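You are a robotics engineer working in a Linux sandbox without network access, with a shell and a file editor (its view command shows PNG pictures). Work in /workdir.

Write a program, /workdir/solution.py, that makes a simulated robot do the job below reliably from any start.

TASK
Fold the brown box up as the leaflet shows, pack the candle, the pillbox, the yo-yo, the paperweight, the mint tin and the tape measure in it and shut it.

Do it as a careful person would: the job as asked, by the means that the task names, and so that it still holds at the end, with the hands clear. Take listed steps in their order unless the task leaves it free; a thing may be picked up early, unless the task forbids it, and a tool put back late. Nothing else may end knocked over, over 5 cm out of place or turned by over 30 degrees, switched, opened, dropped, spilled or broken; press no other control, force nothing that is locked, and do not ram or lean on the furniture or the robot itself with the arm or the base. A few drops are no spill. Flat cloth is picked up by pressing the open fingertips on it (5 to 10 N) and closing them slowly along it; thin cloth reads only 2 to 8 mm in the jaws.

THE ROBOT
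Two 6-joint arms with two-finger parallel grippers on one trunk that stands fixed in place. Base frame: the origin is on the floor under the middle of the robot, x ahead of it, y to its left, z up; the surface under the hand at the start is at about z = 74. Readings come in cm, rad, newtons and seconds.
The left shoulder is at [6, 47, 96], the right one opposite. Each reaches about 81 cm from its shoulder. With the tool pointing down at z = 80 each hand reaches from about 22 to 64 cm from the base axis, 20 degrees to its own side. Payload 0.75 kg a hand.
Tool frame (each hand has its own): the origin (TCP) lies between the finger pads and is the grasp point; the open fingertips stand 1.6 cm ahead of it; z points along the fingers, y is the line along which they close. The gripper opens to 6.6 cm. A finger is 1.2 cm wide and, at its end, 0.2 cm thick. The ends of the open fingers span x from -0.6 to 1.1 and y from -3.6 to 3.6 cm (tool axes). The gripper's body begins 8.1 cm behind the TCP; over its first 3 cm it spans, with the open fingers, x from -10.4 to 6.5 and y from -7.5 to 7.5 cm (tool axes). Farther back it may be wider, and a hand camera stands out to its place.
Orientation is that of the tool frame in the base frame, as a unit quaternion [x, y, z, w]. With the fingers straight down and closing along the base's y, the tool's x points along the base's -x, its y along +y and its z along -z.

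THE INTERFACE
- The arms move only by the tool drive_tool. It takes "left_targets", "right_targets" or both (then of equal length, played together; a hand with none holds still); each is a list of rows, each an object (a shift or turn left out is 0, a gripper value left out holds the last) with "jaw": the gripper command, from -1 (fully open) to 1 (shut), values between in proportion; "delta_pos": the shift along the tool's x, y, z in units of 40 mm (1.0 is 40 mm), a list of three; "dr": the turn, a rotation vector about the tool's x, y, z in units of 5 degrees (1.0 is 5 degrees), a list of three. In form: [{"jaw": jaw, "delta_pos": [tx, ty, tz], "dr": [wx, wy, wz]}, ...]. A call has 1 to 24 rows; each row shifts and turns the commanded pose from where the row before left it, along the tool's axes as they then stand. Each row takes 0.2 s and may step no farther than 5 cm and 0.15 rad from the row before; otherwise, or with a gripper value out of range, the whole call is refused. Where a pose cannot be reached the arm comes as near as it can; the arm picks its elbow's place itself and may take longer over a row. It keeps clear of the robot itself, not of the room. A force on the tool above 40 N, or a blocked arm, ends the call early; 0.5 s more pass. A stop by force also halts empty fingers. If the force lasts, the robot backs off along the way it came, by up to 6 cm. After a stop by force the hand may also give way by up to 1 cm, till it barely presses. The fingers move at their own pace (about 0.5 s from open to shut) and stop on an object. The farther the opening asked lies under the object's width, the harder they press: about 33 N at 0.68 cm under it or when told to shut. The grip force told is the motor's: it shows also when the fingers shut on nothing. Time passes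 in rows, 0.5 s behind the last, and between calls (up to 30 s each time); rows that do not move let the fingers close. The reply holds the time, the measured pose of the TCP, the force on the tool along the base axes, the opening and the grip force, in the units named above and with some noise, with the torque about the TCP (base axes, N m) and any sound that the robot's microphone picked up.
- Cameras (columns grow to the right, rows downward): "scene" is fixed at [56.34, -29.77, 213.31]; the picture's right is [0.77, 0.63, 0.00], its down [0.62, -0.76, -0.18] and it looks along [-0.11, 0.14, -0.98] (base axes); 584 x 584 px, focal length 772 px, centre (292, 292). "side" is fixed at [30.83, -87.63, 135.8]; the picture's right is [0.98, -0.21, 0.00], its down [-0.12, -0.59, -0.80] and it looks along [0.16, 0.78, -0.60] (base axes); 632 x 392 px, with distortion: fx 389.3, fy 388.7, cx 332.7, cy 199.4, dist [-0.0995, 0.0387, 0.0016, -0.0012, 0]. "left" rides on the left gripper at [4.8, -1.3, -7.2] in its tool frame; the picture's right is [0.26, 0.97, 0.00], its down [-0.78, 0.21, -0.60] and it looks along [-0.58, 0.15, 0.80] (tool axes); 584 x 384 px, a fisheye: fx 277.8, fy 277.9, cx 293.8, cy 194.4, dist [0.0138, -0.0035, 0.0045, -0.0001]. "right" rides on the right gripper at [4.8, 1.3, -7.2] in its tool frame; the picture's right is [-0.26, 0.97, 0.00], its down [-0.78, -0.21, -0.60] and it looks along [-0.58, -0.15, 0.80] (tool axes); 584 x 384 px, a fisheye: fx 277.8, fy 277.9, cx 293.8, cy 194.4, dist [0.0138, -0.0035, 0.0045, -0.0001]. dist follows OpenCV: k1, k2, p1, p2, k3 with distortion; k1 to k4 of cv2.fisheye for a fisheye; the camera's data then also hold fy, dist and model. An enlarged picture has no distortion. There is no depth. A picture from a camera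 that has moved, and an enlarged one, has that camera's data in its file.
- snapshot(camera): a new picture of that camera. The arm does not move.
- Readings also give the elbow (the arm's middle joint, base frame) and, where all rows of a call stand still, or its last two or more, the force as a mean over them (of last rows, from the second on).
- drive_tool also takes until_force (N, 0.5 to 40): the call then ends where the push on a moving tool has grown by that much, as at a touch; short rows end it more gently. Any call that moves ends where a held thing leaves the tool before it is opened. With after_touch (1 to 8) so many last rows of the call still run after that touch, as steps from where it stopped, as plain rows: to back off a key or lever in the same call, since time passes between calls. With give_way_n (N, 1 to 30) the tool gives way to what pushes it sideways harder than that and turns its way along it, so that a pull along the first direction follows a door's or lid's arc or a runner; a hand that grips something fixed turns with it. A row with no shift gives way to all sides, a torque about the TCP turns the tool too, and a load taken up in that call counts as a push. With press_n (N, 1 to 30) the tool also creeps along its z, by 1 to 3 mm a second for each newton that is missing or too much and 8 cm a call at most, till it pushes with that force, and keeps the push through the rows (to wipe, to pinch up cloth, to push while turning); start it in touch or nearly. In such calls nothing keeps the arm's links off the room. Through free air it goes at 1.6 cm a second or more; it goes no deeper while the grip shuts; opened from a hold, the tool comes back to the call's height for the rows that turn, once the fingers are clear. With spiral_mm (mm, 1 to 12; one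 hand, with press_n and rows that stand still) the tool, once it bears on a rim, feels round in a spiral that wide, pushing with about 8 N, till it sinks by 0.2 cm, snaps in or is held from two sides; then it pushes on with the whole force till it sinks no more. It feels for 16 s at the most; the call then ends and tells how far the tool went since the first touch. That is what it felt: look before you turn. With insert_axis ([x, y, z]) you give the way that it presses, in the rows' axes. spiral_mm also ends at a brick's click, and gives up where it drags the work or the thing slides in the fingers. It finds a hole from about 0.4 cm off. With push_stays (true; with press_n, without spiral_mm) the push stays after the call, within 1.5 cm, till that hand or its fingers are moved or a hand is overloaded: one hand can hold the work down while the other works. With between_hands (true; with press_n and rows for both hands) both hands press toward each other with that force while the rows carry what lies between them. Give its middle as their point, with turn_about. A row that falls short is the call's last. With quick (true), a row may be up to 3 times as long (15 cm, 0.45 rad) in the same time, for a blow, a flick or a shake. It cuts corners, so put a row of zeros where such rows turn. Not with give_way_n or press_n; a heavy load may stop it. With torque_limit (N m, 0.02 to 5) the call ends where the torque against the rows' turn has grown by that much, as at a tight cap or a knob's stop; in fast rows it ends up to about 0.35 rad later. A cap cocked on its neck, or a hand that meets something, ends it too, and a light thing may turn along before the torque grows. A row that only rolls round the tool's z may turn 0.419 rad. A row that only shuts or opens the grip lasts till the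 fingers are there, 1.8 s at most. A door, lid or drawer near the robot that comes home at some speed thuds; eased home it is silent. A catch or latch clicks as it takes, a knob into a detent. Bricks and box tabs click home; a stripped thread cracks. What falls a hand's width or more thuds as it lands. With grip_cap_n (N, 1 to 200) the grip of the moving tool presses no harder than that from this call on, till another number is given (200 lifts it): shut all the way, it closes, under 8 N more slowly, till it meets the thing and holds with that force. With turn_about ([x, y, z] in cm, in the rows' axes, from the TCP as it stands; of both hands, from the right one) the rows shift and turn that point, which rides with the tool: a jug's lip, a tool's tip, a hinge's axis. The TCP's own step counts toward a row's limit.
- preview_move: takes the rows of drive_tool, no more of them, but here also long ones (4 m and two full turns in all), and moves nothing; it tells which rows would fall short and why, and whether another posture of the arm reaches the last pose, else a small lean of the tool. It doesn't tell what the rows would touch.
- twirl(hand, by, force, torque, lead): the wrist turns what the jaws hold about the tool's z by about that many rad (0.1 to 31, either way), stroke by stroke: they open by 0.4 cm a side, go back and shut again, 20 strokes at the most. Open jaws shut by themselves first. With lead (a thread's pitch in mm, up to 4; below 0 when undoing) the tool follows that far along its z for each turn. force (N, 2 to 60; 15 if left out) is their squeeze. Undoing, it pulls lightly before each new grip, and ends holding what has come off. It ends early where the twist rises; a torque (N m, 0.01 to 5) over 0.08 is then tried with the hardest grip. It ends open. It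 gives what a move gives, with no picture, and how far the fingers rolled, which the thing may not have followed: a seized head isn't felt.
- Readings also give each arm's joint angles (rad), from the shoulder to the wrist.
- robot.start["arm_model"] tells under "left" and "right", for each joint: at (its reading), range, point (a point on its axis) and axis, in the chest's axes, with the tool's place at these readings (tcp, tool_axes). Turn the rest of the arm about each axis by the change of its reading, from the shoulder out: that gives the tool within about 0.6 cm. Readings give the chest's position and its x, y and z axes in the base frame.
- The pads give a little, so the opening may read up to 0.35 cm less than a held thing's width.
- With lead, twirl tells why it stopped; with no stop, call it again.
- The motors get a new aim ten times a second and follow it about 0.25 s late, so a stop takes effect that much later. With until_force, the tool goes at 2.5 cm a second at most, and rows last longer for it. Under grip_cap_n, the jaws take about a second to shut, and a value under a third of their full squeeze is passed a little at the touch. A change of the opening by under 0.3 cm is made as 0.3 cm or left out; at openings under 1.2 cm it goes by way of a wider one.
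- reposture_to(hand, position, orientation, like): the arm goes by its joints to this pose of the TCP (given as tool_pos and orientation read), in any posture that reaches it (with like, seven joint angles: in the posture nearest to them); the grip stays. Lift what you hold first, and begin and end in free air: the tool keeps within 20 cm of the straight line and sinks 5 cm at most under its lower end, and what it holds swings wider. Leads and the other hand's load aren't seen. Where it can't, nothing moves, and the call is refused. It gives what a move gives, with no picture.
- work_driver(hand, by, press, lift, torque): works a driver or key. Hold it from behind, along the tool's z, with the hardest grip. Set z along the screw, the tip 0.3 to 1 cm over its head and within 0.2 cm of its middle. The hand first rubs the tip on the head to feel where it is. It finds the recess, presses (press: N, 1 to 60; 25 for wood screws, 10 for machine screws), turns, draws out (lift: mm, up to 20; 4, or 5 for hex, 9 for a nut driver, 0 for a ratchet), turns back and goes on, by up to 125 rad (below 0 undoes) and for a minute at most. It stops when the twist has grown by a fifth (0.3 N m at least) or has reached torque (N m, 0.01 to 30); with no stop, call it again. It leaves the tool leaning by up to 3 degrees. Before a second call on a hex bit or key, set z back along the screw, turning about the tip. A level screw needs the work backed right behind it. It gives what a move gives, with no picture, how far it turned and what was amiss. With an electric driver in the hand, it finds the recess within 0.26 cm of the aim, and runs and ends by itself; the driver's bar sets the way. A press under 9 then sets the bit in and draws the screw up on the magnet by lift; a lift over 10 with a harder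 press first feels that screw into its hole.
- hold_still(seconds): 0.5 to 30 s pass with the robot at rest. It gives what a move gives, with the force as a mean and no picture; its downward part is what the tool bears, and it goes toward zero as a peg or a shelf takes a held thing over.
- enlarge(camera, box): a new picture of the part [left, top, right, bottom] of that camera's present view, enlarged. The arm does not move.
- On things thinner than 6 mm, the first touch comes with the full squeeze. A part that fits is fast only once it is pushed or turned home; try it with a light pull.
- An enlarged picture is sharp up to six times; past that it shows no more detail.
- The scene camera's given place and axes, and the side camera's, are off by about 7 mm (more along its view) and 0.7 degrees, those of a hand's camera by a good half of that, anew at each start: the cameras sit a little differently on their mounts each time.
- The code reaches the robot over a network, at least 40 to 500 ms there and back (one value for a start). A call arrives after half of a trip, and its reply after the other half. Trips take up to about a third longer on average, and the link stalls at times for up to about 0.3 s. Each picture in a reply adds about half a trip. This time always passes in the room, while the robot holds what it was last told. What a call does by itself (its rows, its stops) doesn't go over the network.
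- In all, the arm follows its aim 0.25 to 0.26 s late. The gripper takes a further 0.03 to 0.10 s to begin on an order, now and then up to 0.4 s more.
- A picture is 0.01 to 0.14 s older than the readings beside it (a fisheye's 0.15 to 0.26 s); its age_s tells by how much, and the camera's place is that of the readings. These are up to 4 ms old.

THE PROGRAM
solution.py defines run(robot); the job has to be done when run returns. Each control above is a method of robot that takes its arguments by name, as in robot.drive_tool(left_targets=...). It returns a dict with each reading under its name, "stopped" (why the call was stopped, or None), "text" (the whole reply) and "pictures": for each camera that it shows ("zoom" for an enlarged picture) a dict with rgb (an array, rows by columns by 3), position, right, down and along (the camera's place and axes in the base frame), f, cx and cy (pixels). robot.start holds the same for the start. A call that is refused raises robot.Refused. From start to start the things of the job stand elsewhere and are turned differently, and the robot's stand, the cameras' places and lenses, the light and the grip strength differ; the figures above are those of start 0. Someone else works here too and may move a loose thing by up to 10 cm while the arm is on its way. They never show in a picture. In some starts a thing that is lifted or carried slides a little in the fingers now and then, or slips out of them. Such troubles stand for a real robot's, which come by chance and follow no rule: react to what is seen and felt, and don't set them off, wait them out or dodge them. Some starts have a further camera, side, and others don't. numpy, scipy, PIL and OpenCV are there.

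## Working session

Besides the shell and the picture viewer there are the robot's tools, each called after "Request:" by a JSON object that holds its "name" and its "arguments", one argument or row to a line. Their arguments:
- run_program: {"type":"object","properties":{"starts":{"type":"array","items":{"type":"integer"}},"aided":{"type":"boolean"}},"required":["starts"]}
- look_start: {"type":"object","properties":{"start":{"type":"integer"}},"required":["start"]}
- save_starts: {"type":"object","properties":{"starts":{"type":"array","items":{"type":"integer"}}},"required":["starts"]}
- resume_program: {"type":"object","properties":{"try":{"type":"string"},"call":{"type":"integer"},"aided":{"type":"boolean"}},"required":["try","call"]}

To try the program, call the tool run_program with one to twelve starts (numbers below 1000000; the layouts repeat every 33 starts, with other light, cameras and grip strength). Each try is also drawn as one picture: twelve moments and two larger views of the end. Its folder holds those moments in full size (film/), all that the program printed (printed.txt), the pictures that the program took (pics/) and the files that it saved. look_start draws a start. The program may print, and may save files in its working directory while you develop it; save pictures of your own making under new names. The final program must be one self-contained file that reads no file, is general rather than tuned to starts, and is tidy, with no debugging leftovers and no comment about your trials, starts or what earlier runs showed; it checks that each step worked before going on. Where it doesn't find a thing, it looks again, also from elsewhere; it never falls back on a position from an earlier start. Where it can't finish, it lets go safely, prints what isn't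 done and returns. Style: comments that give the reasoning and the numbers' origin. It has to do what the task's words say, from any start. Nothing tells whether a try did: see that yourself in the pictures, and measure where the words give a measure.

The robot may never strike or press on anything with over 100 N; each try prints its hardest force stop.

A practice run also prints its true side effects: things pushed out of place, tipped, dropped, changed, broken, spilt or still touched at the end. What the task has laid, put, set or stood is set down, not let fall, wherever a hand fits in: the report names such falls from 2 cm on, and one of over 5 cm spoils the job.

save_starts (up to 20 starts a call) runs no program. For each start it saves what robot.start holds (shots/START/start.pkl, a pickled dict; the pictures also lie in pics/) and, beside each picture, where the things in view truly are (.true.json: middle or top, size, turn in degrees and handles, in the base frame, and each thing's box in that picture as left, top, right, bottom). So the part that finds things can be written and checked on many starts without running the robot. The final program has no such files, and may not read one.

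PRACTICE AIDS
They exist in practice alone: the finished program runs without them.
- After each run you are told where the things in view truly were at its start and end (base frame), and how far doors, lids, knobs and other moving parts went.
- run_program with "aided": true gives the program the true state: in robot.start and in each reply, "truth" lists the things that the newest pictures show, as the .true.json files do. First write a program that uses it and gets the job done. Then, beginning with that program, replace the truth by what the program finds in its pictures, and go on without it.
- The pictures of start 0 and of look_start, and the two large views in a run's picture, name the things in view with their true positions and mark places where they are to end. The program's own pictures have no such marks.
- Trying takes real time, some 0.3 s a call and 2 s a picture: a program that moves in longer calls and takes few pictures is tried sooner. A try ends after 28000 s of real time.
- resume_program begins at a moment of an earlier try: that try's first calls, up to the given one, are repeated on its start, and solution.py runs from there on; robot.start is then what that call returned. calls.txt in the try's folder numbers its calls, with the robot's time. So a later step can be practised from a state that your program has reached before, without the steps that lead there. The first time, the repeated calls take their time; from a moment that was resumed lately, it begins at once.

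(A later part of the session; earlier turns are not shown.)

```bash
cd /workdir; cat s/h_pack.py s/i_job.py; cat w/dev.py; cat w/build.sh
```

```text
# ------------------------------------------------------------------------------------------------- packing

def regular(count, radius):
    """Corners of a regular polygon with a side facing along x; `radius` is that of its inscribed circle."""
    angles = (np.arange(count) + 0.5) * 360 / count
    return np.c_[cos(angles), sin(angles)] * radius / cos(180 / count)


class Kind(NamedTuple):
    """One of the things to pack. The fingers close along its x."""
    name: str
    width: float
    length: float
    height: float
    face: np.ndarray        # outline of the pale part of its top
    period: float           # turn after which that outline looks the same; 0 for a round one
    ring: Optional[tuple]   # a coloured ring round the face: the channel that is high, the low one, their log ratio
    cell: tuple             # its place on the box's floor

    @property
    def radius(self):
        return max(self.length / 2, np.linalg.norm(self.face, axis=1).max())


# The cells leave room for the opened fingers between the rows, and for wings and tuck along the walls.
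KINDS = (Kind("pillbox", 3.9, 3.9, 1.8, regular(24, 1.9), 0, None, (-5.9, -3.5)),
         Kind("candle", 4.6, 4.6, 2.6, regular(24, 2.28), 0, None, (0, -3.8)),
         Kind("mint tin", 4.2, 5.6, 1.7, regular(4, 1) * (2.05, 2.75), 180, None, (5.8, -3.4)),
         Kind("tape measure", 5.0, 6.0, 1.7, regular(24, 2.0), 0, (1, 2, 0.55), (5.8, 2.7)),
         Kind("yo-yo", 5.0, 5.0, 2.6, regular(24, 1.7), 0, (0, 1, 0.45), (-5.9, 2.7)),
         Kind("paperweight", 4.5, 5.2, 2.0, regular(6, 2.22), 60, None, (0, 2.9)))


class Thing(NamedTuple):
    kind: Kind
    foot: np.ndarray        # middle of its underside
    heading: float          # direction of its x

    def rim(self):
        """Points round the edge of its top."""
        corners = self.kind.face * self.kind.width / (2 * self.kind.face[:, 0].max())
        return self.foot + np.c_[trace(corners, 0.3)[0], np.full(len(trace(corners, 0.3)[0]), self.kind.height)] @ turn(UP, self.heading).T


def trace(corners, spacing):
    """Points along a counter-clockwise polygon, and the outward normal at each."""
    points, normals = [], []
    for a, b in zip(corners, np.roll(corners, -1, 0)):
        count = int(np.linalg.norm(b - a) / spacing) + 1
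        points += [a + (b - a) * (k + 0.5) / count for k in range(count)]
        normals += [unit(vec(b[1] - a[1], a[0] - b[0]))] * count
    return np.array(points), np.array(normals)


class TopView:
    """A picture laid flat at the height of the things' tops, in which their pale faces are sought."""
    CELL, REACH = 0.125, 30     # the templates reach so many cells from their middle

    def __init__(self, camera, low, high, z):
        self.camera, self.grid, self.z = camera, Grid(low, high, self.CELL), z
        self.log = np.log(blur(self.grid.view(camera, z), 0.7) + 8)
        # Every face is bluer than what lies round it, be that board, table, card or its own ring.
        slope = np.dstack(np.gradient(self.log[..., 2], self.CELL)[::-1])
        self.slope = slope / (cv2.dilate(np.linalg.norm(slope, axis=-1), disc(2)) + 0.25)[..., None]

    def correlate(self, image, points, weights):
        """At every cell the weighted mean of the image at these points round it."""
        kernel = np.zeros((2 * self.REACH + 1,) * 2, np.float32)
        cells = np.round(points / self.CELL).astype(int) + self.REACH
        np.add.at(kernel, (cells[:, 1], cells[:, 0]), weights / len(points))
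        return cv2.filter2D(np.ascontiguousarray(image, np.float32), -1, kernel, borderType=cv2.BORDER_CONSTANT)

    def match(self, kind):
        """For every cell how well the kind's outline fits there, up to 1, and at which heading it does."""
        headings = np.arange(0, kind.period or 1, 5)
        scores = []
        for heading in headings:
            points, normals = (k @ turn(UP, heading)[:2, :2].T for k in trace(kind.face, 0.05))
            scores.append(-sum(self.correlate(self.slope[..., k], points, normals[:, k]) for k in (0, 1)))
        score = np.max(scores, 0)
        if kind.ring:
            high, low, ratio = kind.ring
            coloured = np.clip((self.log[..., high] - self.log[..., low] - ratio) / 0.2, 0, 1)
            between = trace(regular(24, (kind.face.max() + kind.width / 2) / 2), 0.05)[0]
            score = score * np.clip(2 * self.correlate(coloured, between, np.ones(len(between))), 0, 1)
        return score, headings[np.argmax(scores, 0)]

    def find(self, kinds, allowed, support):
        """The things that show, by name; `support` gives the height of the surface under a point."""
        matches = {kind.name: self.match(kind) for kind in kinds}
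        free, found, kinds = allowed.copy(), {}, list(kinds)
        while kinds:
            # A ring's colour is the surest sign, so those things are given their places first.
            kind = max(kinds, key=lambda k: (matches[k.name][0] * free).max() + bool(k.ring))
            kinds = [other for other in kinds if other is not kind]
            score, heading = matches[kind.name]
            cell = np.unravel_index((score * free).argmax(), free.shape)
            self.scores = {**getattr(self, "scores", {}), kind.name: (score * free).max()}
            if score[cell] * free[cell] > 0.42:
                seen = vec(*self.grid.xy[cell], self.z)
                free &= np.linalg.norm(self.grid.xy - seen[:2], axis=-1) > 3.2
                sight, foot = seen - self.camera.p, support(seen)
                middle = self.camera.p + sight * (foot + kind.height - self.camera.p[2]) / sight[2]
                found[kind.name] = Thing(kind, vec(*middle[:2], foot), heading[cell])
        return found


# ------------------------------------------------------------------------------------------------- the job

# Calibration views in the blank's frame: fingertips (x, y, z), turn about the vertical, lean toward -y and +x.
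VIEWS = {"right": [(-5, 0, 17, 0, 0, 0), (-3, -5, 11, -69, 0, 0), (3, 5, 10, -34, 23, 11), (1, -3, 10, 69, 17, -17),
                   (5, 7, 11, 126, -6, 23), (-5, 7, 9, 57, -17, 11), (-5, -10, 9, 11, 11, -23), (7, -5, 9, 137, 23, 0)],
         "left": [(-3, 21, 17, 0, 0, -11), (-1, 17, 11, -57, 11, -17), (1, 11, 11, -34, 23, -29),
                  (-3, 19, 10, -126, 17, -6), (-1, 9, 11, -92, 6, -34), (-7, 15, 10, 34, -6, -23),
                  (3, 19, 10, 69, 23, -17), (5, 17, 10, -137, 29, -17)]}


def view_poses(hand):
    return [hand_at(vec(x, y, z), -UP, Y, WIDE).turned(spin(np.radians([b, -a, 0])) @ turn(UP, heading), vec(x, y, z))
            for x, y, z, heading, a, b in VIEWS[hand]]


def parking_places(hand, target):
    """Poses close to the shoulder and high over the table, from which the hand's camera looks at the target."""
    places = [shoulder(hand) + turn(UP, SIDE[hand] * heading) @ vec(out, 0, -4)
              for heading in range(-45, 76, 15) for out in (27, 33)]
    toward = [unit((target - tips) * (1, 1, 0)) for tips in places]
    return [hand_at(tips, way * sin(32) - UP * cos(32), np.cross(UP, way), WIDE) for tips, way in zip(places, toward)]


class Job:
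    def __init__(self, robot):
        self.rig = Rig(robot)
        self.right, self.left = self.rig.arms
        self.arms = {arm.hand: arm for arm in self.rig.arms}
        self.whole = Camera(robot.start["pictures"]["scene"], self.rig.bodies())    # kept at its true pose
        self.given_R = self.whole.R
        self.box = Box((42, -15, TABLE), 0)
        self.room, self.overviews, self.sightings = None, [], []
        self.steps = [Fold("far side", 78, 66, 155), Fold("near side", 78, 66, 155),
                      Ear("near", "front"), Ear("near", "back"), Ear("far", "back"), Ear("far", "front"),
                      Fold("wall top", 16, 12, 58), RaiseFront(), RollFront(),
                      Fold("far wing", 85, 78, 172), Fold("near wing", 85, 78, 172), Fold("tuck", 63, 55, 128),
                      BackEars(), RaiseBack(), Shut()]

    def note(self, text):
        pass

    # ---- seeing

    def scene(self, points=None):
        """A scene picture at the camera's true pose: all of it, or enlarged round the points."""
        camera = self.rig.picture("scene", None if points is None else self.whole.frame_round(points))
        return camera.placed(self.whole.p, self.whole.R @ self.given_R.T @ camera.R)

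    def hand_view(self, arm):
        camera = self.rig.picture(arm.hand)
        given = Pose(camera.p, camera.R)
        return camera.placed(*true_camera(arm.hand, arm.joints(), given, arm.zero, arm.mount)[:2]), given

    def surround(self, spare):
        edges = self.box.edges()[::8]
        return np.concatenate([edges + spare * k for k in (X, -X, Y, -Y)])

    def clear_view(self, points, watching=None):
        """Take the hands up and out of the scene camera's view of these points; one may be wanted to watch."""
        for arm in self.rig.arms:
            in_the_way = hidden_by(arm.body(), self.whole.p, points).any() or arm.pose().tips[2] < TABLE + 8
            if not (in_the_way or arm is watching):
                continue

            def cost(pose):
                q = arm.solve(pose)
                room = (self.room.ease if self.room else ease)(arm.hand, pose.p, pose.R)
                return (30 * hidden_by(body_of(arm.hand, q), self.whole.p, points).mean() + 5 * (room < 0)
                        + abs(q - arm.joints())[:3].sum() / 4 + np.linalg.norm(pose.p - self.box.origin) / 40)

            place = min(parking_places(arm.hand, points.mean(0)), key=cost)
            if np.linalg.norm(place.p - arm.goal.p) > 1:
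                arm.unload()
                arm.cap = 200
                arm.travel(place, self.headroom())

    def headroom(self):
        return max(self.box.edges()[:, 2].max() - TABLE + 4, 9)

    def look(self, hinges=()):
        """Find the box and the angles of its creases anew; `hinges` may have changed a lot."""
        for attempt in range(4):
            self.clear_view(self.surround(1 + 5 * attempt), self.right)
            if attempt:
                self.box = find_box(self.scene(), self.box, np.arange(-45, 46, 3))[0]
            fit = read_box(self.scene(self.surround(4)), self.hand_view(self.right)[0], self.box, hinges)
            if fit.share > 0.6 and fit.camera.shows(fit.camera.project(fit.box.edges())).mean() > 0.9:
                self.box = fit.box
                return
        raise Unfinished("the box is not to be seen")

    def glance(self):
        """Check, past the arms, that nobody has moved the box while they were on their way."""
        fit = place_box(self.scene(self.surround(10)), self.box)
        if fit.share > 0.5 and np.linalg.norm(fit.box.edges() - self.box.edges(), axis=1).mean() > 0.6:
            self.box = fit.box
            raise Snag("the box has moved")

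    def survey(self):
        """Find the blank, and from its outline the true pose of the scene camera."""
        for attempt in range(4):
            self.overviews.append(self.scene() if attempt else self.whole)
            self.box, score = find_box(self.overviews[-1], self.box, np.arange(-180, 180, 3))
            self.clear_view(self.surround(3) if score > 1 else Grid((25, -55), (60, 25), 5).points(TABLE).reshape(-1, 3))
            self.overviews.append(self.scene())
            self.box = find_box(self.overviews[-1], self.box, np.arange(-180, 180, 3))[0]
            camera = self.scene(self.surround(4))
            fit = fit_edges(camera, self.box, (16, 10, 6, 4, 3, 2, 2), box_play=(2, 3), camera_play=(1.0, 0.7))
            if fit.share > 0.7:
                self.box = fit.box
                self.whole = self.whole.placed(fit.camera.p, fit.camera.R @ camera.R.T @ self.whole.R)
                self.blank = self.box
                self.map_room()
                return
        raise Unfinished("the blank is not to be seen")

    def map_room(self):
        self.room = Room([camera.placed(self.whole.p, self.whole.R) for camera in self.overviews], self.blank)

    def calibrate(self, arm):
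        """Look at the blank from many sides to learn where the hand truly is."""
        views = view_poses(arm.hand)
        for k in range(2 * len(views)):
            seen = sum(sighting.hand == arm.hand for sighting in self.sightings)
            if k >= len(views) and seen >= 6:
                break
            pose = eased(arm.hand, self.world(views[k % len(views)].shifted(3 * UP * (k // len(views)))), spare=1)
            if self.room.ease(arm.hand, pose.p, pose.R) < 0:
                continue
            arm.travel(pose)
            arm.settle(0.1, 1)
            camera, given = self.hand_view(arm)
            fit = fit_edges(camera, self.box, (40, 30, 20, 14, 9, 6, 4, 3, 3), camera_play=(1, 4))
            if fit.count >= 40 and fit.share > 0.75:
                self.sightings.append(sighting_of(arm.hand, arm.joints(), given, fit))
                self.put_right(calibrate(self.rig.arms, self.sightings, self.box.origin))
        if sum(sighting.hand == arm.hand for sighting in self.sightings) < 4:
            raise Unfinished(f"the {arm.hand} hand's camera does not find the blank")

    def put_right(self, change):
        self.sightings = [seen._replace(found=change(seen.found)) for seen in self.sightings]
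        self.whole = self.whole.placed(*change(Pose(self.whole.p, self.whole.R))[:2])
        self.box, self.blank = (box.put(change(Pose(box.origin, box.R))) for box in (self.box, self.blank))

    # ---- working

    def world(self, pose):
        return self.box.world(pose)

    def way(self, need):
        return best_way(self.room, self.box, need)

    def hover(self, arm, pose, rise=7.0, glance=True):
        """Bring a hand over a pose of the box frame."""
        arm.unload()
        arm.cap = 200
        arm.travel(eased(arm.hand, self.world(pose).shifted(rise * UP), spare=-0.25), self.headroom())
        if glance:
            self.glance()

    def attempt(self, work, hinges=()):
        try:
            work()
        except Snag as snag:
            print(f"Stopped ({snag}); looking again.")
            for arm in self.rig.arms:
                arm.back_off()
        self.look(hinges)

    def make_room(self, needs, later):
        for _ in range(3):
            carry = Carry(self.box)
            place = better_place(self.room, self.box, needs, later, carry.need)
            if place is None:
                return
            self.attempt(lambda: carry.run(self, place))

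    def work_through(self, step, later):
        for _ in range(step.tries):
            if step.done(self):
                return
            self.make_room(step.needs(self.box), [need for other in later for need in other.needs(self.box)])
            self.attempt(lambda: step.run(self), step.hinges)
        if not (step.done(self) or step.will_do(self)):
            raise Unfinished(f"{step.name} does not take")

    def prepare(self):
        self.survey()
        self.calibrate(self.right)
        self.look()
        first = [need for step in self.steps[:2] for need in step.needs(self.box)]
        self.make_room(first + [self.steps[8].need._replace(ways={0: [k.shifted(6 * Y) for k in self.steps[8].need.ways[0]]})], first)
        self.calibrate(self.left)
        self.map_room()
        self.look()

    def run(self):
        try:
            self.prepare()
            while self.steps:
                self.work_through(self.steps[0], self.steps[1:3])
                self.steps.pop(0)
        except (Unfinished, Snag, self.rig.robot.Refused) as trouble:
            print(f"Giving up: {trouble}. Not done: {', '.join(step.name for step in self.steps)}.")
            for arm in self.rig.arms:
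                arm.back_off()


def run(robot):
    Job(robot).run()


# =============================================================== DEV
import pickle, builtins, traceback, time, os
np.set_printoptions(precision=2, suppress=True, linewidth=200)
_log = open('out.txt', 'w')
def print(*a): builtins.print(*a, file=_log, flush=True)
def tname(h): return 'brown box ' + h.replace('far', 'left').replace('near', 'right').replace('wing', 'lid wing').replace('tuck', 'lid flap')
def short(h): return {'front wall': 'F', 'wall top': 'T', 'inner wall': 'I', 'back wall': 'B', 'lid': 'L', 'tuck': 'K'}.get(h) or ''.join(w[0] for w in h.split())
_call = Rig.call
def call(self, control, **k):
    r = _call(self, control, **k); self.n = getattr(self, 'n', 0) + 1
    if 'truth' in r:
        self.newest = {x['name'] for x in r['truth']}; self.truth = {**getattr(self, 'truth', {}), **{x['name']: x for x in r['truth']}}
    if control == 'drive_tool' and r.get('stopped'): print('   STOP', self.n, r['stopped'][11:70]); builtins.print('STOP', r['stopped'], file=_trace)
    if 'out of reach' in r['text']: print('   ', self.n, [l[:200] for l in r['text'].split('\n') if 'out of reach' in l])
    for l in re.findall(r'heard:.*', r['text']): print('   ', self.n, l[:80])
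    return r
Rig.call = call
_trace = open('trace.txt', 'w'); JOB = []
_send = Arm.send
def send(self, rows, quick, carrying):
    goal = self.goal
    try: return _send(self, rows, quick, carrying)
    finally:
        b = JOB[0].box; builtins.print(self.rig.n, f'{self.rig.reply["time_s"]:.0f}', self.hand[0], len(rows), 'Q' * quick, b.local(goal.tips), 'e', (self.pose().tips - goal.tips) @ b.R, 'F', vec(*self.read('ft_force')).round(), f'p{np.linalg.norm(self.push):.0f} w{self.opening:.1f}/{self.read("width")} f{self.read("finger_force")}',
            'way', self.way.round().astype(int), 't', self.trim.round(1), file=_trace, flush=True)
Arm.send = send
_pic = Rig.picture
def picture(self, camera, part=None):
    c = _pic(self, camera, part); c.raw = dict(next(iter(self.reply['pictures'].values()))); c.name = camera; return c
Rig.picture = picture
def keep(c): return dict(raw=c.raw, p=c.p, R=c.R, bodies=c.bodies, name=c.name)
def plain(b): return (b.origin, b.yaw, dict(b.angles))
ARM = ('zero', 'mount', 'way', 'trim', 'aimed', 'push', 'opening', 'cap', 'cap_sent', 'in_step')
class Dev(Job):
    def __init__(self, robot):
        JOB.append(self); self.k = 0; self.tb = None; self.data = None
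        if not RESUME:
            super().__init__(robot); self.whole.raw = robot.start['pictures']['scene']; self.whole.name = 'scene'; self.rig.n = 0
            self.rig.truth = {x['name']: x for x in robot.start.get('truth', [])}; return
        s = pickle.load(open('/workdir/runs/' + RESUME, 'rb')); robot.start['pictures'] = {'scene': s['whole']['raw']}
        super().__init__(robot); cam = lambda d: Camera(d['raw'], d['bodies']).placed(d['p'], d['R'])
        self.whole = cam(s['whole']); self.whole.raw = s['whole']['raw']; self.whole.name = 'scene'
        self.box, self.blank = Box(*s['box']), Box(*s['blank']); self.tb = s['tb']; self.saved = s['overviews']
        self.overviews = [cam(d) for d in s['overviews']]; self.map_room()
        names = [k.name for k in self.steps]; self.steps = self.steps[names.index(s['step']):]
        self.rig.n, self.rig.truth, self.rig.clicks = s['n'], s['truth'], s['clicks']
        for h, a in self.arms.items():
            a.__dict__.update(s[h][0]); a.sent, a.goal = Pose(*s[h][1]), Pose(*s[h][2])
    def mark(self, step):
        s = dict(whole=keep(self.whole), box=plain(self.box), blank=plain(self.blank), tb=self.tb, step=step.name, n=self.rig.n, truth=self.rig.truth, clicks=self.rig.clicks,
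                 overviews=self.saved if RESUME else [keep(c) for c in self.overviews])
        for h, a in self.arms.items(): s[h] = ({k: getattr(a, k) for k in ARM}, tuple(a.sent), tuple(a.goal))
        pickle.dump(s, open(f'state_{self.rig.n}.pkl', 'wb'))
    def true_box(self):
        T = self.rig.truth; t = T['brown box']; b = Box((*t['centre'][:2], TABLE), t['yaw'] % 360 - 180, {h: T.get(tname(h), {}).get('now', 0) for h in HINGES})
        if tname('lid') in T:
            p = b.local(vec(*T[tname('lid')]['pivot'])); a = np.degrees(np.arctan2(p[2] - .15, -8.65 - p[1])); b.angles['back wall'] = a if a > 4 else 0
        return b
    def store(self, kind, c, **more):
        self.k += 1
        pickle.dump(dict(kind=kind, cam=keep(c), box=plain(self.box), truth=self.rig.truth, newest=getattr(self.rig, 'newest', None), n=self.rig.n, tb=self.tb, **more), open(f'd{self.k:03d}_{kind}.pkl', 'wb'))
    def scene(self, points=None):
        self.last = super().scene(points); return self.last
    def hand_view(self, arm):
        r = super().hand_view(arm); self.slant = r[0]; return r
    def look(self, hinges=()):
        before = plain(self.box)
        try: super().look(hinges)
        finally: self.store('look', self.last, before=before, hinges=hinges, slant=keep(self.slant))
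        A = self.box.angles; t = self.true_box() if self.rig.truth else None
        fr = lambda h: t and tname('lid' if h == 'back wall' else h) in self.rig.newest
        off = lambda h: fr(h) and abs(t.angles[h] - A[h]) > 3
        print(f'  look {self.rig.n} t{self.rig.reply["time_s"]:.0f}', self.box.origin[:2].round(1), round(self.box.yaw), *(['err', np.r_[self.box.origin[:2] - t.origin[:2], self.box.yaw - t.yaw].round(1)] if t and VERBOSE else []),
              ' '.join(f'{short(h)}{A[h]:.0f}' + (f'/{t.angles[h]:.0f}' if fr(h) else '') for h in HINGES if h in hinges or abs(A[h] - before[2][h]) > 3 or off(h)))
    def glance(self):
        b = self.box
        try: super().glance()
        except Snag: print('   glance', self.rig.n, (self.box.origin - b.origin)[:2], self.box.yaw - b.yaw); self.store('glance', self.last); raise
    def note(self, text):
        if not self.rig.truth: return
        c = self.rig.picture('scene', self.whole.frame_round(self.box.point(vec(0, 3, 5) + np.array([[-12, -10, 0], [12, 10, 0], [-12, 10, 0], [12, -10, 0]])))); t = self.true_box()
        print('    ', text, ' '.join(f'{short(h)}{t.angles[h]:.0f}' for h in HINGES if tname(h) in self.rig.newest or h == 'back wall'), self.box.local(t.origin)[:2].round(1), 'tilt', self.rig.truth['brown box'].get('tilt'),
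              'err', (self.right.pose().p - self.right.goal.p).round(1), self.box.local(self.left.pose().tips).round(1))
    def calibrate(self, arm):
        super().calibrate(arm); print('cal', arm.hand, len(self.sightings), np.degrees(arm.zero), arm.mount[:3], 't', self.rig.reply['time_s'])
    def prepare(self):
        if not RESUME: super().prepare()
        self.begun = True
    def way(self, need):
        w = super().way(need); e = place_of(self.room, self.box).ease(need.hand, need.ways[w])[0]
        if e < .4 or w != next(iter(need.ways)): print('   way', need.hand[0], w, round(e, 1))
        return w
    def work_through(self, step, later):
        self.mark(step); print('STEP', self.rig.n, step.name)
        if step.name == UNTIL: raise SystemExit
        self.snags = 0
        super().work_through(step, later)
    def attempt(self, work, hinges=()):
        def w():
            try: work()
            except Snag:
                self.snags = getattr(self, 'snags', 0) + 1
                if self.snags > 2 and VERBOSE: print(traceback.format_exc()[-500:]); raise SystemExit
                raise
        super().attempt(w, hinges)
_carry = Carry.run
def carry_run(self, job, place): print('  carry to', place.origin[:2], place.yaw); _carry(self, job, place)
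Carry.run = carry_run
def run(robot):
    try: Dev(robot).run()
    except SystemExit: pass
    except Exception: print(traceback.format_exc()[-900:])
def front_note(job, text, save=False):
    c = job.rig.picture('scene', job.whole.frame_round(job.box.point(np.array([[-10, 7, 2], [10, 10, 5.]])), 2)); T = job.rig.truth
    print('    ', text, ' '.join(f'{short(h)}{T[tname(h)]["now"]:.0f}' for h in HINGES if tname(h) in job.rig.newest), 'w', job.left.read('width'), job.left.read('finger_force'), 'tips', job.box.local(job.left.pose().tips), 'box', job.box.local(vec(*T['brown box']['centre'])))
#!/bin/bash
# build.sh [TRUST] [RESUME] [UNTIL]
cd /workdir; cat s/*.py w/dev.py > solution.py
printf 'VERBOSE=%s\nRESUME="%s"\nUNTIL="%s"\n' "${1:-1}" "$2" "$3" >> solution.py
python3 -c "exec(open('/workdir/solution.py').read())"; rm -f out.txt
```

```bash
cd /workdir; cat w/load.py w/t9.py w/mock.py w/xbuild.sh w/last.sh w/ed.py; grep -n "def transfer" -A40 w/p3.py | head -90
```

```text
import pickle,json,glob,sys,time,os
for f in sorted(glob.glob('/workdir/s/*.py')): exec(compile(open(f).read(),f,'exec'))
sys.path.insert(0,'/workdir/w'); from mont import mont
np.set_printoptions(precision=2,suppress=True,linewidth=200)
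def bodies_of(r): return np.concatenate([body_of(h,vec(*r[h+'_joint angles'])[[0,1,3,4,5,6]],r[h+'_width']) for h in('right','left')])
def start(s):
    st=pickle.load(open(f'/workdir/shots/{s}/start.pkl','rb'))
    T={t['name']:t for f in glob.glob(f'/workdir/shots/{s}/pics/*.true.json') for t in json.load(open(f))['things']}
    return st,T
def draw(cam,box,scale=1):
    im=cv2.resize(np.ascontiguousarray(cam.image[...,::-1]).astype(np.uint8),None,fx=scale,fy=scale); L=Lines(cam,box)
    for u,p,s in zip(L.pixels,L.polarity,L.support(1)):
        cv2.circle(im,tuple(int(k) for k in((u+.5)*scale-.5)*16),10,((0,255,0) if p else(255,255,0)) if s>.45 else ((0,0,255) if p else(255,0,255)),-1,shift=4)
    return im
def rec(f):
    d=pickle.load(open(f,'rb')); k=d['cam']; d['c']=Camera(k['raw'],k['bodies']).placed(k['p'],k['R']); d['b']=Box(*d['box']); k=d.get('slant'); d['s']=k and Camera(k['raw'],k['bodies']).placed(k['p'],k['R']); return d
exec(open('/workdir/w/load.py').read())
for n in range(20):
    st,T=start(n); c=Camera(st['pictures']['scene'],bodies_of(st))
    P=np.array([T[k.name]['centre'] for k in KINDS]); t0=time.time()
    v=TopView(c,P.min(0)[:2]-14,P.max(0)[:2]+14,77)
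    F=v.find(KINDS,np.ones(v.grid.xy.shape[:2],bool),lambda p:74.9)
    E={k:(f.foot-T[k]['centre'])[:2] for k,f in F.items()}; m=np.median(list(E.values()),0)
    print(n,' '.join(f"{k.name[:4]} {v.scores[k.name]:.2f}"+('h' if c.misses(vec(*T[k.name]['centre'])[None])[0] else ' ')+(f" {np.linalg.norm(E[k.name]-m):4.1f}" if k.name in F else ' ----')+(f" {(F[k.name].heading-T[k.name]['yaw']+k.period/2)%k.period-k.period/2:3.0f}" if k.period and k.name in F else '') for k in KINDS),round(time.time()-t0,1))
exec(open('/workdir/w/load.py').read())
DEAD_BAND=DEAD_BAND*0; DEAD_BAND_PER_SAG=DEAD_BAND; SOFTNESS=SOFTNESS*0
class Robot:
    class Refused(Exception): pass
    def __init__(s,st):
        s.start=st; s.r=dict(st); s.t=0; s.n=0; s.worst={}; s.tag=''; s.room=None
    def drive_tool(s,quick=False,grip_cap_n=None,**k):
        (key,rows),=k.items(); h=key[:-8]; p,R=s.cmd[h]; assert 1<=len(rows)<=24
        for r in rows:
            d=vec(*r['delta_pos'])*4; w=np.radians(vec(*r['dr'])*5); m=3 if quick else 1; assert np.linalg.norm(d)<=5*m and np.linalg.norm(w)<=.15*m
            p=p+R@d; R=R@spin(w); e=ease(h,p,R); c=s.room.clearance(outline_of(p,R)).min() if s.room else 9
            o=s.worst.get(s.tag,(9,9)); s.worst[s.tag]=(min(o[0],e),min(o[1],c))
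        s.cmd[h]=(p,R); q=inverse(h,p,R); q=q+sag_of(h,q); p,R=forward(h,q)[:2]; s.t+=.2*len(rows)+.8; s.n+=1
        s.r.update({h+'_tool_pos':p,h+'_orientation':Rotation.from_matrix(R).as_quat(),h+'_joint angles':np.insert(q,2,0),h+'_width':(1-r['jaw'])*3.3,h+'_ft_force':[0,0,35],'stopped':None,'text':'','time_s':s.t}); return s.r
    def hold_still(s,seconds): s.t+=seconds; return s.r
class Mock(Job):
    def survey(s):
        t=s.T['brown box']; s.box=s.blank=Box((*t['centre'][:2],74),t['yaw']%360-180); s.overviews=[s.whole]; s.map_room(); s.rig.robot.room=s.room
    def calibrate(s,arm):
        ps=[eased(arm.hand,s.world(k),spare=1) for k in view_poses(arm.hand)]; ok=[p for p in ps if s.room.ease(arm.hand,p.p,p.R)>=0]; s.log.append(f'cal{len(ok)}'); s.rig.robot.tag='cal'
        for p in ok: arm.travel(p)
    def glance(s): pass
    def way(s,need):
        w=super().way(need); e=place_of(s.room,s.box).ease(need.hand,need.ways[w])[0]
        if e<0: s.log.append(f'[{s.rig.robot.tag} {e:.1f}]')
        return w
    def work_through(s,step,later):
        s.step=step; s.rig.robot.tag=type(step).__name__[:6]+''.join(w[0] for w in step.name.split()[-3:]); super().work_through(step,later)
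    def look(s,hinges=()):
        s.clear_view(s.surround(1),s.right); A=s.box.angles; st=getattr(s,'step',None)
        if not hinges: return
        if isinstance(st,Fold): h=hinges[0]; A[h]=17 if A[h]<9 else 37 if A[h]<30 and st.bend_to>100 else st.wanted+6
        elif isinstance(st,Ear): A[hinges[1]]=65
        elif isinstance(st,RaiseFront): A.update({'front wall':41,'wall top':30})
        elif isinstance(st,RollFront): A.update(ROLLED); s.rig.clicks=2
        elif isinstance(st,BackEars): A.update({h:92 for h in hinges})
        elif isinstance(st,RaiseBack): A['back wall']=30
        elif isinstance(st,Shut): A.update({'back wall':90,'lid':90})
_c=Carry.run
def cr(self,job,place):
    job.log.append(f'{job.rig.robot.tag}>({place.origin[0]:.0f},{place.origin[1]:.0f},{place.yaw:.0f})'); t=job.rig.robot.tag; job.rig.robot.tag='carry'; _c(self,job,place); job.rig.robot.tag=t
Carry.run=cr
if __name__=='__main__':
  for n in map(int,sys.argv[1:]):
    st,T=start(n); r=Robot(st); j=Mock(r); j.T=T; r.cmd={a.hand:a.sent[:2] for a in j.rig.arms}; j.log=[]; t0=time.time(); j.run()
    print(n,f't{r.t:.0f} n{r.n} cpu{time.time()-t0:.0f}',' '.join(j.log),'| BAD',' '.join(f'{k}:{a:.1f}/{b:.1f}' for k,(a,b) in r.worst.items() if a<-.8 or b<0))
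#!/bin/bash
# xbuild.sh RESUME EXPFILE [python assignments]: run exp(job) after loading a state
cd /workdir; w/build.sh 1 "$1" ""; cat "$2" >> solution.py; echo "$3" >> solution.py
cat >> solution.py <<'F'
def run(robot):
    try: exp(Dev(robot))
    except SystemExit: pass
    except Exception: print(traceback.format_exc()[-900:])
F
python3 -c "exec(open('/workdir/solution.py').read())"; rm -f out.txt
#!/bin/bash
cd /workdir; d=$(ls -d runs/* | tail -1); date; echo $d; tail -1 $d/calls.txt | cut -c1-80; ls $d/p*_*.png >/dev/null 2>&1 && python3 w/mont.py w/m.png ${1:-3} ${2:-.8} $d/p*_*.png; cat $d/out.txt | cut -c1-${3:-420}
def sub(path,a,b):
    path='/workdir/'+path; s=open(path).read(); assert s.count(a)==1,(path,a,s.count(a)); open(path,'w').write(s.replace(a,b))
def cut(path,a,b,new):
    path='/workdir/'+path; s=open(path).read(); assert s.count(a)==1,(a,s.count(a)); i=s.index(a); j=s.index(b,i) if b else len(s); open(path,'w').write(s[:i]+new+s[j:])
29:def transfer(b,h,name,P,yaw):
30-    b.pic('scene'); t=b.truth[name]; A=V(*t['centre'][:2],t['foot_top_z'][0]+.3); sz=t['size']; a0=rad(t['yaw'])+(0 if sz[0]<=sz[1] else np.pi/2); w=min(sz[:2])
31-    rnd=sz[0]==sz[1]; best=None
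32-    for pitch in (0,8,-8,15,-15,22,-22):
33-        for a in (np.arange(12)*np.pi/6 if rnd else a0+V(0,np.pi)):
34-            for e in (yaw,yaw+np.pi):
35-                ps=[hand_at(Q+UP*dz,V(np.cos(x),np.sin(x),0),pitch) for Q,x in((A,a),(P,e)) for dz in(0,7)]
36-                if path_ok(h,ps):
37-                    c=abs(pitch)/10+sum(abs(ik(h,*p)[5]) for p in ps)/4
38-                    if best is None or c<best[0]: best=c,ps,pitch
39-    if best is None: return False
40-    a,a1,p,p1=best[1]; b.jaw[h]=-1; b.jmove({h:a1},grip_cap_n=200); b.move({h:(a[0]+UP*2.5,a[1])}); b.settle([h],.12,2); b.move({h:a}); b.grip(h,0,grip_cap_n=15); w1=b.r[h+'_width']
41-    b.move({h:a1}); b.jmove({h:p1}); b.move({h:(p[0]+UP*1.5,p[1])}); b.settle([h],.12,2); b.move({h:(p[0]-UP*.1,p[1])},step=.6); e=b.err(h); b.grip(h,min(w1+.9,6.6),grip_cap_n=200); b.move({h:p1}); b.pic('scene')
42-    print(name,h,'pitch',best[2],'w',w,w1,'err',e,'at',b.B(V(*b.truth[name]['centre'])),'want',b.B(P)); return True
43-def ear_home(b,sx,tilt=20):
44-    h='right'; z=V(0,np.sin(rad(tilt)),-np.cos(rad(tilt))); R=tool(z,V(1,0,0)); name=EAR[sx,-1]
45-    P=lambda a,y,zz,w,j=None:b.W(V(sx*(10.15-a+w/2),y,zz)-z*TIP,R)+(jw(w if j is None else j),)
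46-    b.jaw[h]=jw(4.5); b.jmove({h:P(2.6,-12,8,4.5)[:2]},grip_cap_n=200); b.move({h:P(2.6,-12,1.8,4.5)[:2]}); b.settle([h],.15,2)
47-    L=[]
48-    def note(): b.pic('scene'); L.append(f"{ang(b,name):.0f} w{b.r[h+'_width']} f{b.r[h+'_finger_force']}")
49-    b.move({h:P(2.6,-7,1.8,4.5)[:2]},step=1); note()
50-    b.play({h:[P(2.6+(.2-2.6)*k,-7+.6*k,1.8,4.5+(.4-4.5)*k) for k in np.linspace(0,1,7)[1:]]},grip_cap_n=15); b.grip(h,0); note()
51-    b.play({h:[P(2.6+(.2-2.6)*k,-7+.6*k,1.8,4.5+(.4-4.5)*k) for k in np.linspace(1,0,7)[1:]]+[P(2.6,y,1.8,4.5) for y in(-7.7,-8.4,-9,-9.5,-10,-10.5)]}); up(b,h,10); note(); print(name,L,b.B(b.truebox()[:3]))
52-def back_up(b,top=55):
53-    h='right'; H=V(0,-8.65,.15); G=V(0,-29.4,1.8)
54-    def pose(be,dz=0):
55-        Q=rx(-rad(be)); z=Q@rx(-rad(5))@-UP; return b.W(H+Q@(G-H)-z*(TIP+dz),tool(z,V(0,1,0)))
56-    b.jaw[h]=jw(3); b.jmove({h:pose(0,7)}); b.move({h:pose(0)}); b.settle([h],.15,2); b.grip(h,0,grip_cap_n=12)
57-    for a in range(0,top-5,14):
58-        b.play({h:[pose(x) for x in np.linspace(a,min(a+14,top),5)[1:]]}); b.pic('scene'); t=b.truebox(); print(a+14,rest4(b),b.B(t[:3]).round(1),b.r[h+'_width'],b.B(V(*b.truth['brown box lid']['centre'])))
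59-    b.play({h:[pose(x) for x in np.linspace(top,27,7)[1:]]}); b.grip(h,3,grip_cap_n=200); b.move({h:pose(27,6)}); b.pic('scene'); print('rest',rest4(b),b.B(V(*b.truth['brown box lid']['centre']))); b.mark('lifted')
60-def beta(b):
61-    p=b.B(V(*b.truth['brown box lid']['pivot'])-b.Rb()@b.tb); return round(deg(np.arctan2(p[2]-.15,-8.65-p[1])))
62-def lidst(b,tag):
63-    b.pic('scene'); t=b.truebox(); a=b.angles(); print(tag,'be',beta(b),{k:a.get(k) for k in('lid','lid flap','-lid wing','+lid wing','-back ear')},(b.B(t[:3])-b.tb)[:2].round(1),round(deg(t[3]-b.box[3])),'tilt',b.truth['brown box'].get('tilt'),b.r['right_width'],b.r['right_ft_force'])
64-def wing_up(b,sx=1,top=93):
65-    h='right'; H=V(0,-8.65,.15); G=V(9.66*sx,-13.22-9,1.7)
66-    def pose(be,dz=0):
67-        Q=rx(-rad(be)); z=rx(-rad(-25+be*.65))@-UP; return b.W(H+Q@(G-H)-z*(TIP+dz),tool(z,V(1,0,0)))
68-    print([ik(h,*pose(a)).round(2) for a in(0,30,60,top)])
69-    b.jaw[h]=jw(3); b.jmove({h:pose(0,7)}); b.move({h:pose(0)}); b.settle([h],.15,2); b.grip(h,0,grip_cap_n=10)
--
73:def transfer(b,h,name,P,yaw):
74-    b.pic('scene'); t=b.truth[name]; A=V(*t['centre'][:2],t['foot_top_z'][0]+.3); sz=t['size']; a0=rad(t['yaw'])+(0 if sz[0]<=sz[1] else np.pi/2); w=min(sz[:2])
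75-    rnd=sz[0]==sz[1]; best=None
76-    for pitch in (0,8,-8,15,-15,22,-22):
77-        for a in (np.arange(12)*np.pi/6 if rnd else a0+V(0,np.pi)):
78-            for e in (yaw,yaw+np.pi):
79-                ps=[hand_at(Q+UP*dz,V(np.cos(x),np.sin(x),0),pitch) for Q,x in((A,a),(P,e)) for dz in(0,7)]
80-                if path_ok(h,ps):
81-                    c=abs(pitch)/10+sum(abs(ik(h,*p)[5]) for p in ps)/4
82-                    if best is None or c<best[0]: best=c,ps,pitch
83-    if best is None: return False
84-    a,a1,p,p1=best[1]; b.jaw[h]=-1; b.jmove({h:a1},grip_cap_n=200); b.move({h:(a[0]+UP*2.5,a[1])}); b.settle([h],.12,2); b.move({h:a}); b.grip(h,0,grip_cap_n=15); w1=b.r[h+'_width']
85-    b.move({h:a1}); b.jmove({h:p1}); b.move({h:(p[0]+UP*1.5,p[1])}); b.settle([h],.12,2); b.move({h:(p[0]-UP*.1,p[1])},step=.6); e=b.err(h); b.grip(h,min(w1+.8,6.6),grip_cap_n=200); b.move({h:p1}); b.jmove({h:PARK[h]}); b.pic('scene')
86-    print(name,h,'pitch',best[2],'w',w,w1,'err',e,'at',b.B(V(*b.truth[name]['centre'])),'want',b.B(P)); return True
87-PARK={'left':(V(33,22,90),DOWN),'right':(V(30,-20,96),DOWN)}
88-def pusher(b,s,be,ga,n=0,d=(0,0,0),x=0):
89-    th=be+ga; p=rad(np.clip(180-th,25,55)); z=V(0,np.sin(p),-np.cos(p)); R=tool(z,V(1,0,0)); N=V(0,np.sin(rad(th)),np.cos(rad(th)))
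90-    return b.W(lidpt(s,be,ga,n+.15+.48*abs(R[:,0]@N))+V(x,0,0)+d-z*TIP-R[:,0]*.28,R)
91-def shut(b):
92-    h='right'; fresh(b); be=beta(b); b.jaw[h]=jw(4); S=14
93-    b.jmove({h:pusher(b,S,be,0,1.5,(0,-7,9))},grip_cap_n=200); b.move({h:pusher(b,S,be,0,1.5,(0,-7,0))}); b.move({h:pusher(b,S,be,0,1.5)}); lidst(b,'at')
94-    key=[(be,0),(55,4),(88,10),(89,30),(89,55),(87,70),(83,79),(79,85),(79,88),(80,92),(86,92),(90,90)]
95-    for (a,c),(a1,c1) in zip(key,key[1:]):
96-        n=int(abs(a1+c1-a-c)/5)+2; b.play({h:[pusher(b,S,a+(a1-a)*k/n,c+(c1-c)*k/n) for k in range(1,n+1)]}); lidst(b,f'{a1},{c1} {b.err(h).round(1)}')
97-        if c1 in(79,88): b.zoom('side',b.W(V(0,5,5)),20,'c')
98-    for F in(15,22): print(b.bear(h,F)); lidst(b,'pressed')
99-    b.press(h,0); b.move({h:pusher(b,S,90,90,3)},step=.5); lidst(b,'off'); up(b,h,16); b.jmove(PARK); lidst(b,'end'); b.zoom('side',b.W(V(0,0,3)),20,'c')
100-def guide(b,x=-2,y=8.25,F=18,t=30):
101-    h='left'; z=V(0,-np.sin(rad(t)),-np.cos(rad(t))); R=tool(z,V(-1,0,0)); p=lambda dz:b.W(V(x,y,4.8+dz)-z*TIP+R[:,0]*.2,R)
102-    b.jaw[h]=jw(3); b.jmove({h:p(5)},grip_cap_n=200); b.move({h:p(.6)}); b.settle([h],.08,4); b.move({h:p(0)},step=.3); print('guide',R[:,0],ik(h,*p(0)),b.bear(h,F),b.err(h))
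103-def shut(b):
104-    h='right'; fresh(b); be=beta(b); b.jaw[h]=jw(4); S=12.5; guide(b)
105-    P=lambda *a:pusher(b,*a,x=2)
106-    b.jmove({h:P(14,be,0,1.5,(0,-7,9))},grip_cap_n=200); b.move({h:P(14,be,0,1.5,(0,-7,0))}); b.move({h:P(S,be,0,2.5)}); lidst(b,'at')
107-    key=[(be,0),(55,4),(88,10),(89,30),(89,55),(88,70),(87,75),(86,79),(86,83),(87,86)]
108-    for (a,c),(a1,c1) in zip(key,key[1:]):
109-        n=int(abs(a1+c1-a-c)/5)+2; b.play({h:[P(S,a+(a1-a)*k/n,c+(c1-c)*k/n) for k in range(1,n+1)]})
110-        if c1 in(55,70): b.settle([h],.15,2)
111-        lidst(b,f'{a1},{c1} {b.err(h).round(1)}')
112-        if c1 in(79,83): b.zoom('side',b.W(V(0,5,5)),20,'c')
113-        if c1==83: b.press('left',0); p,R=b.goal['left']; b.move({'left':(p+b.Rb()@V(0,4,3),R)}); lidst(b,'left off')
```

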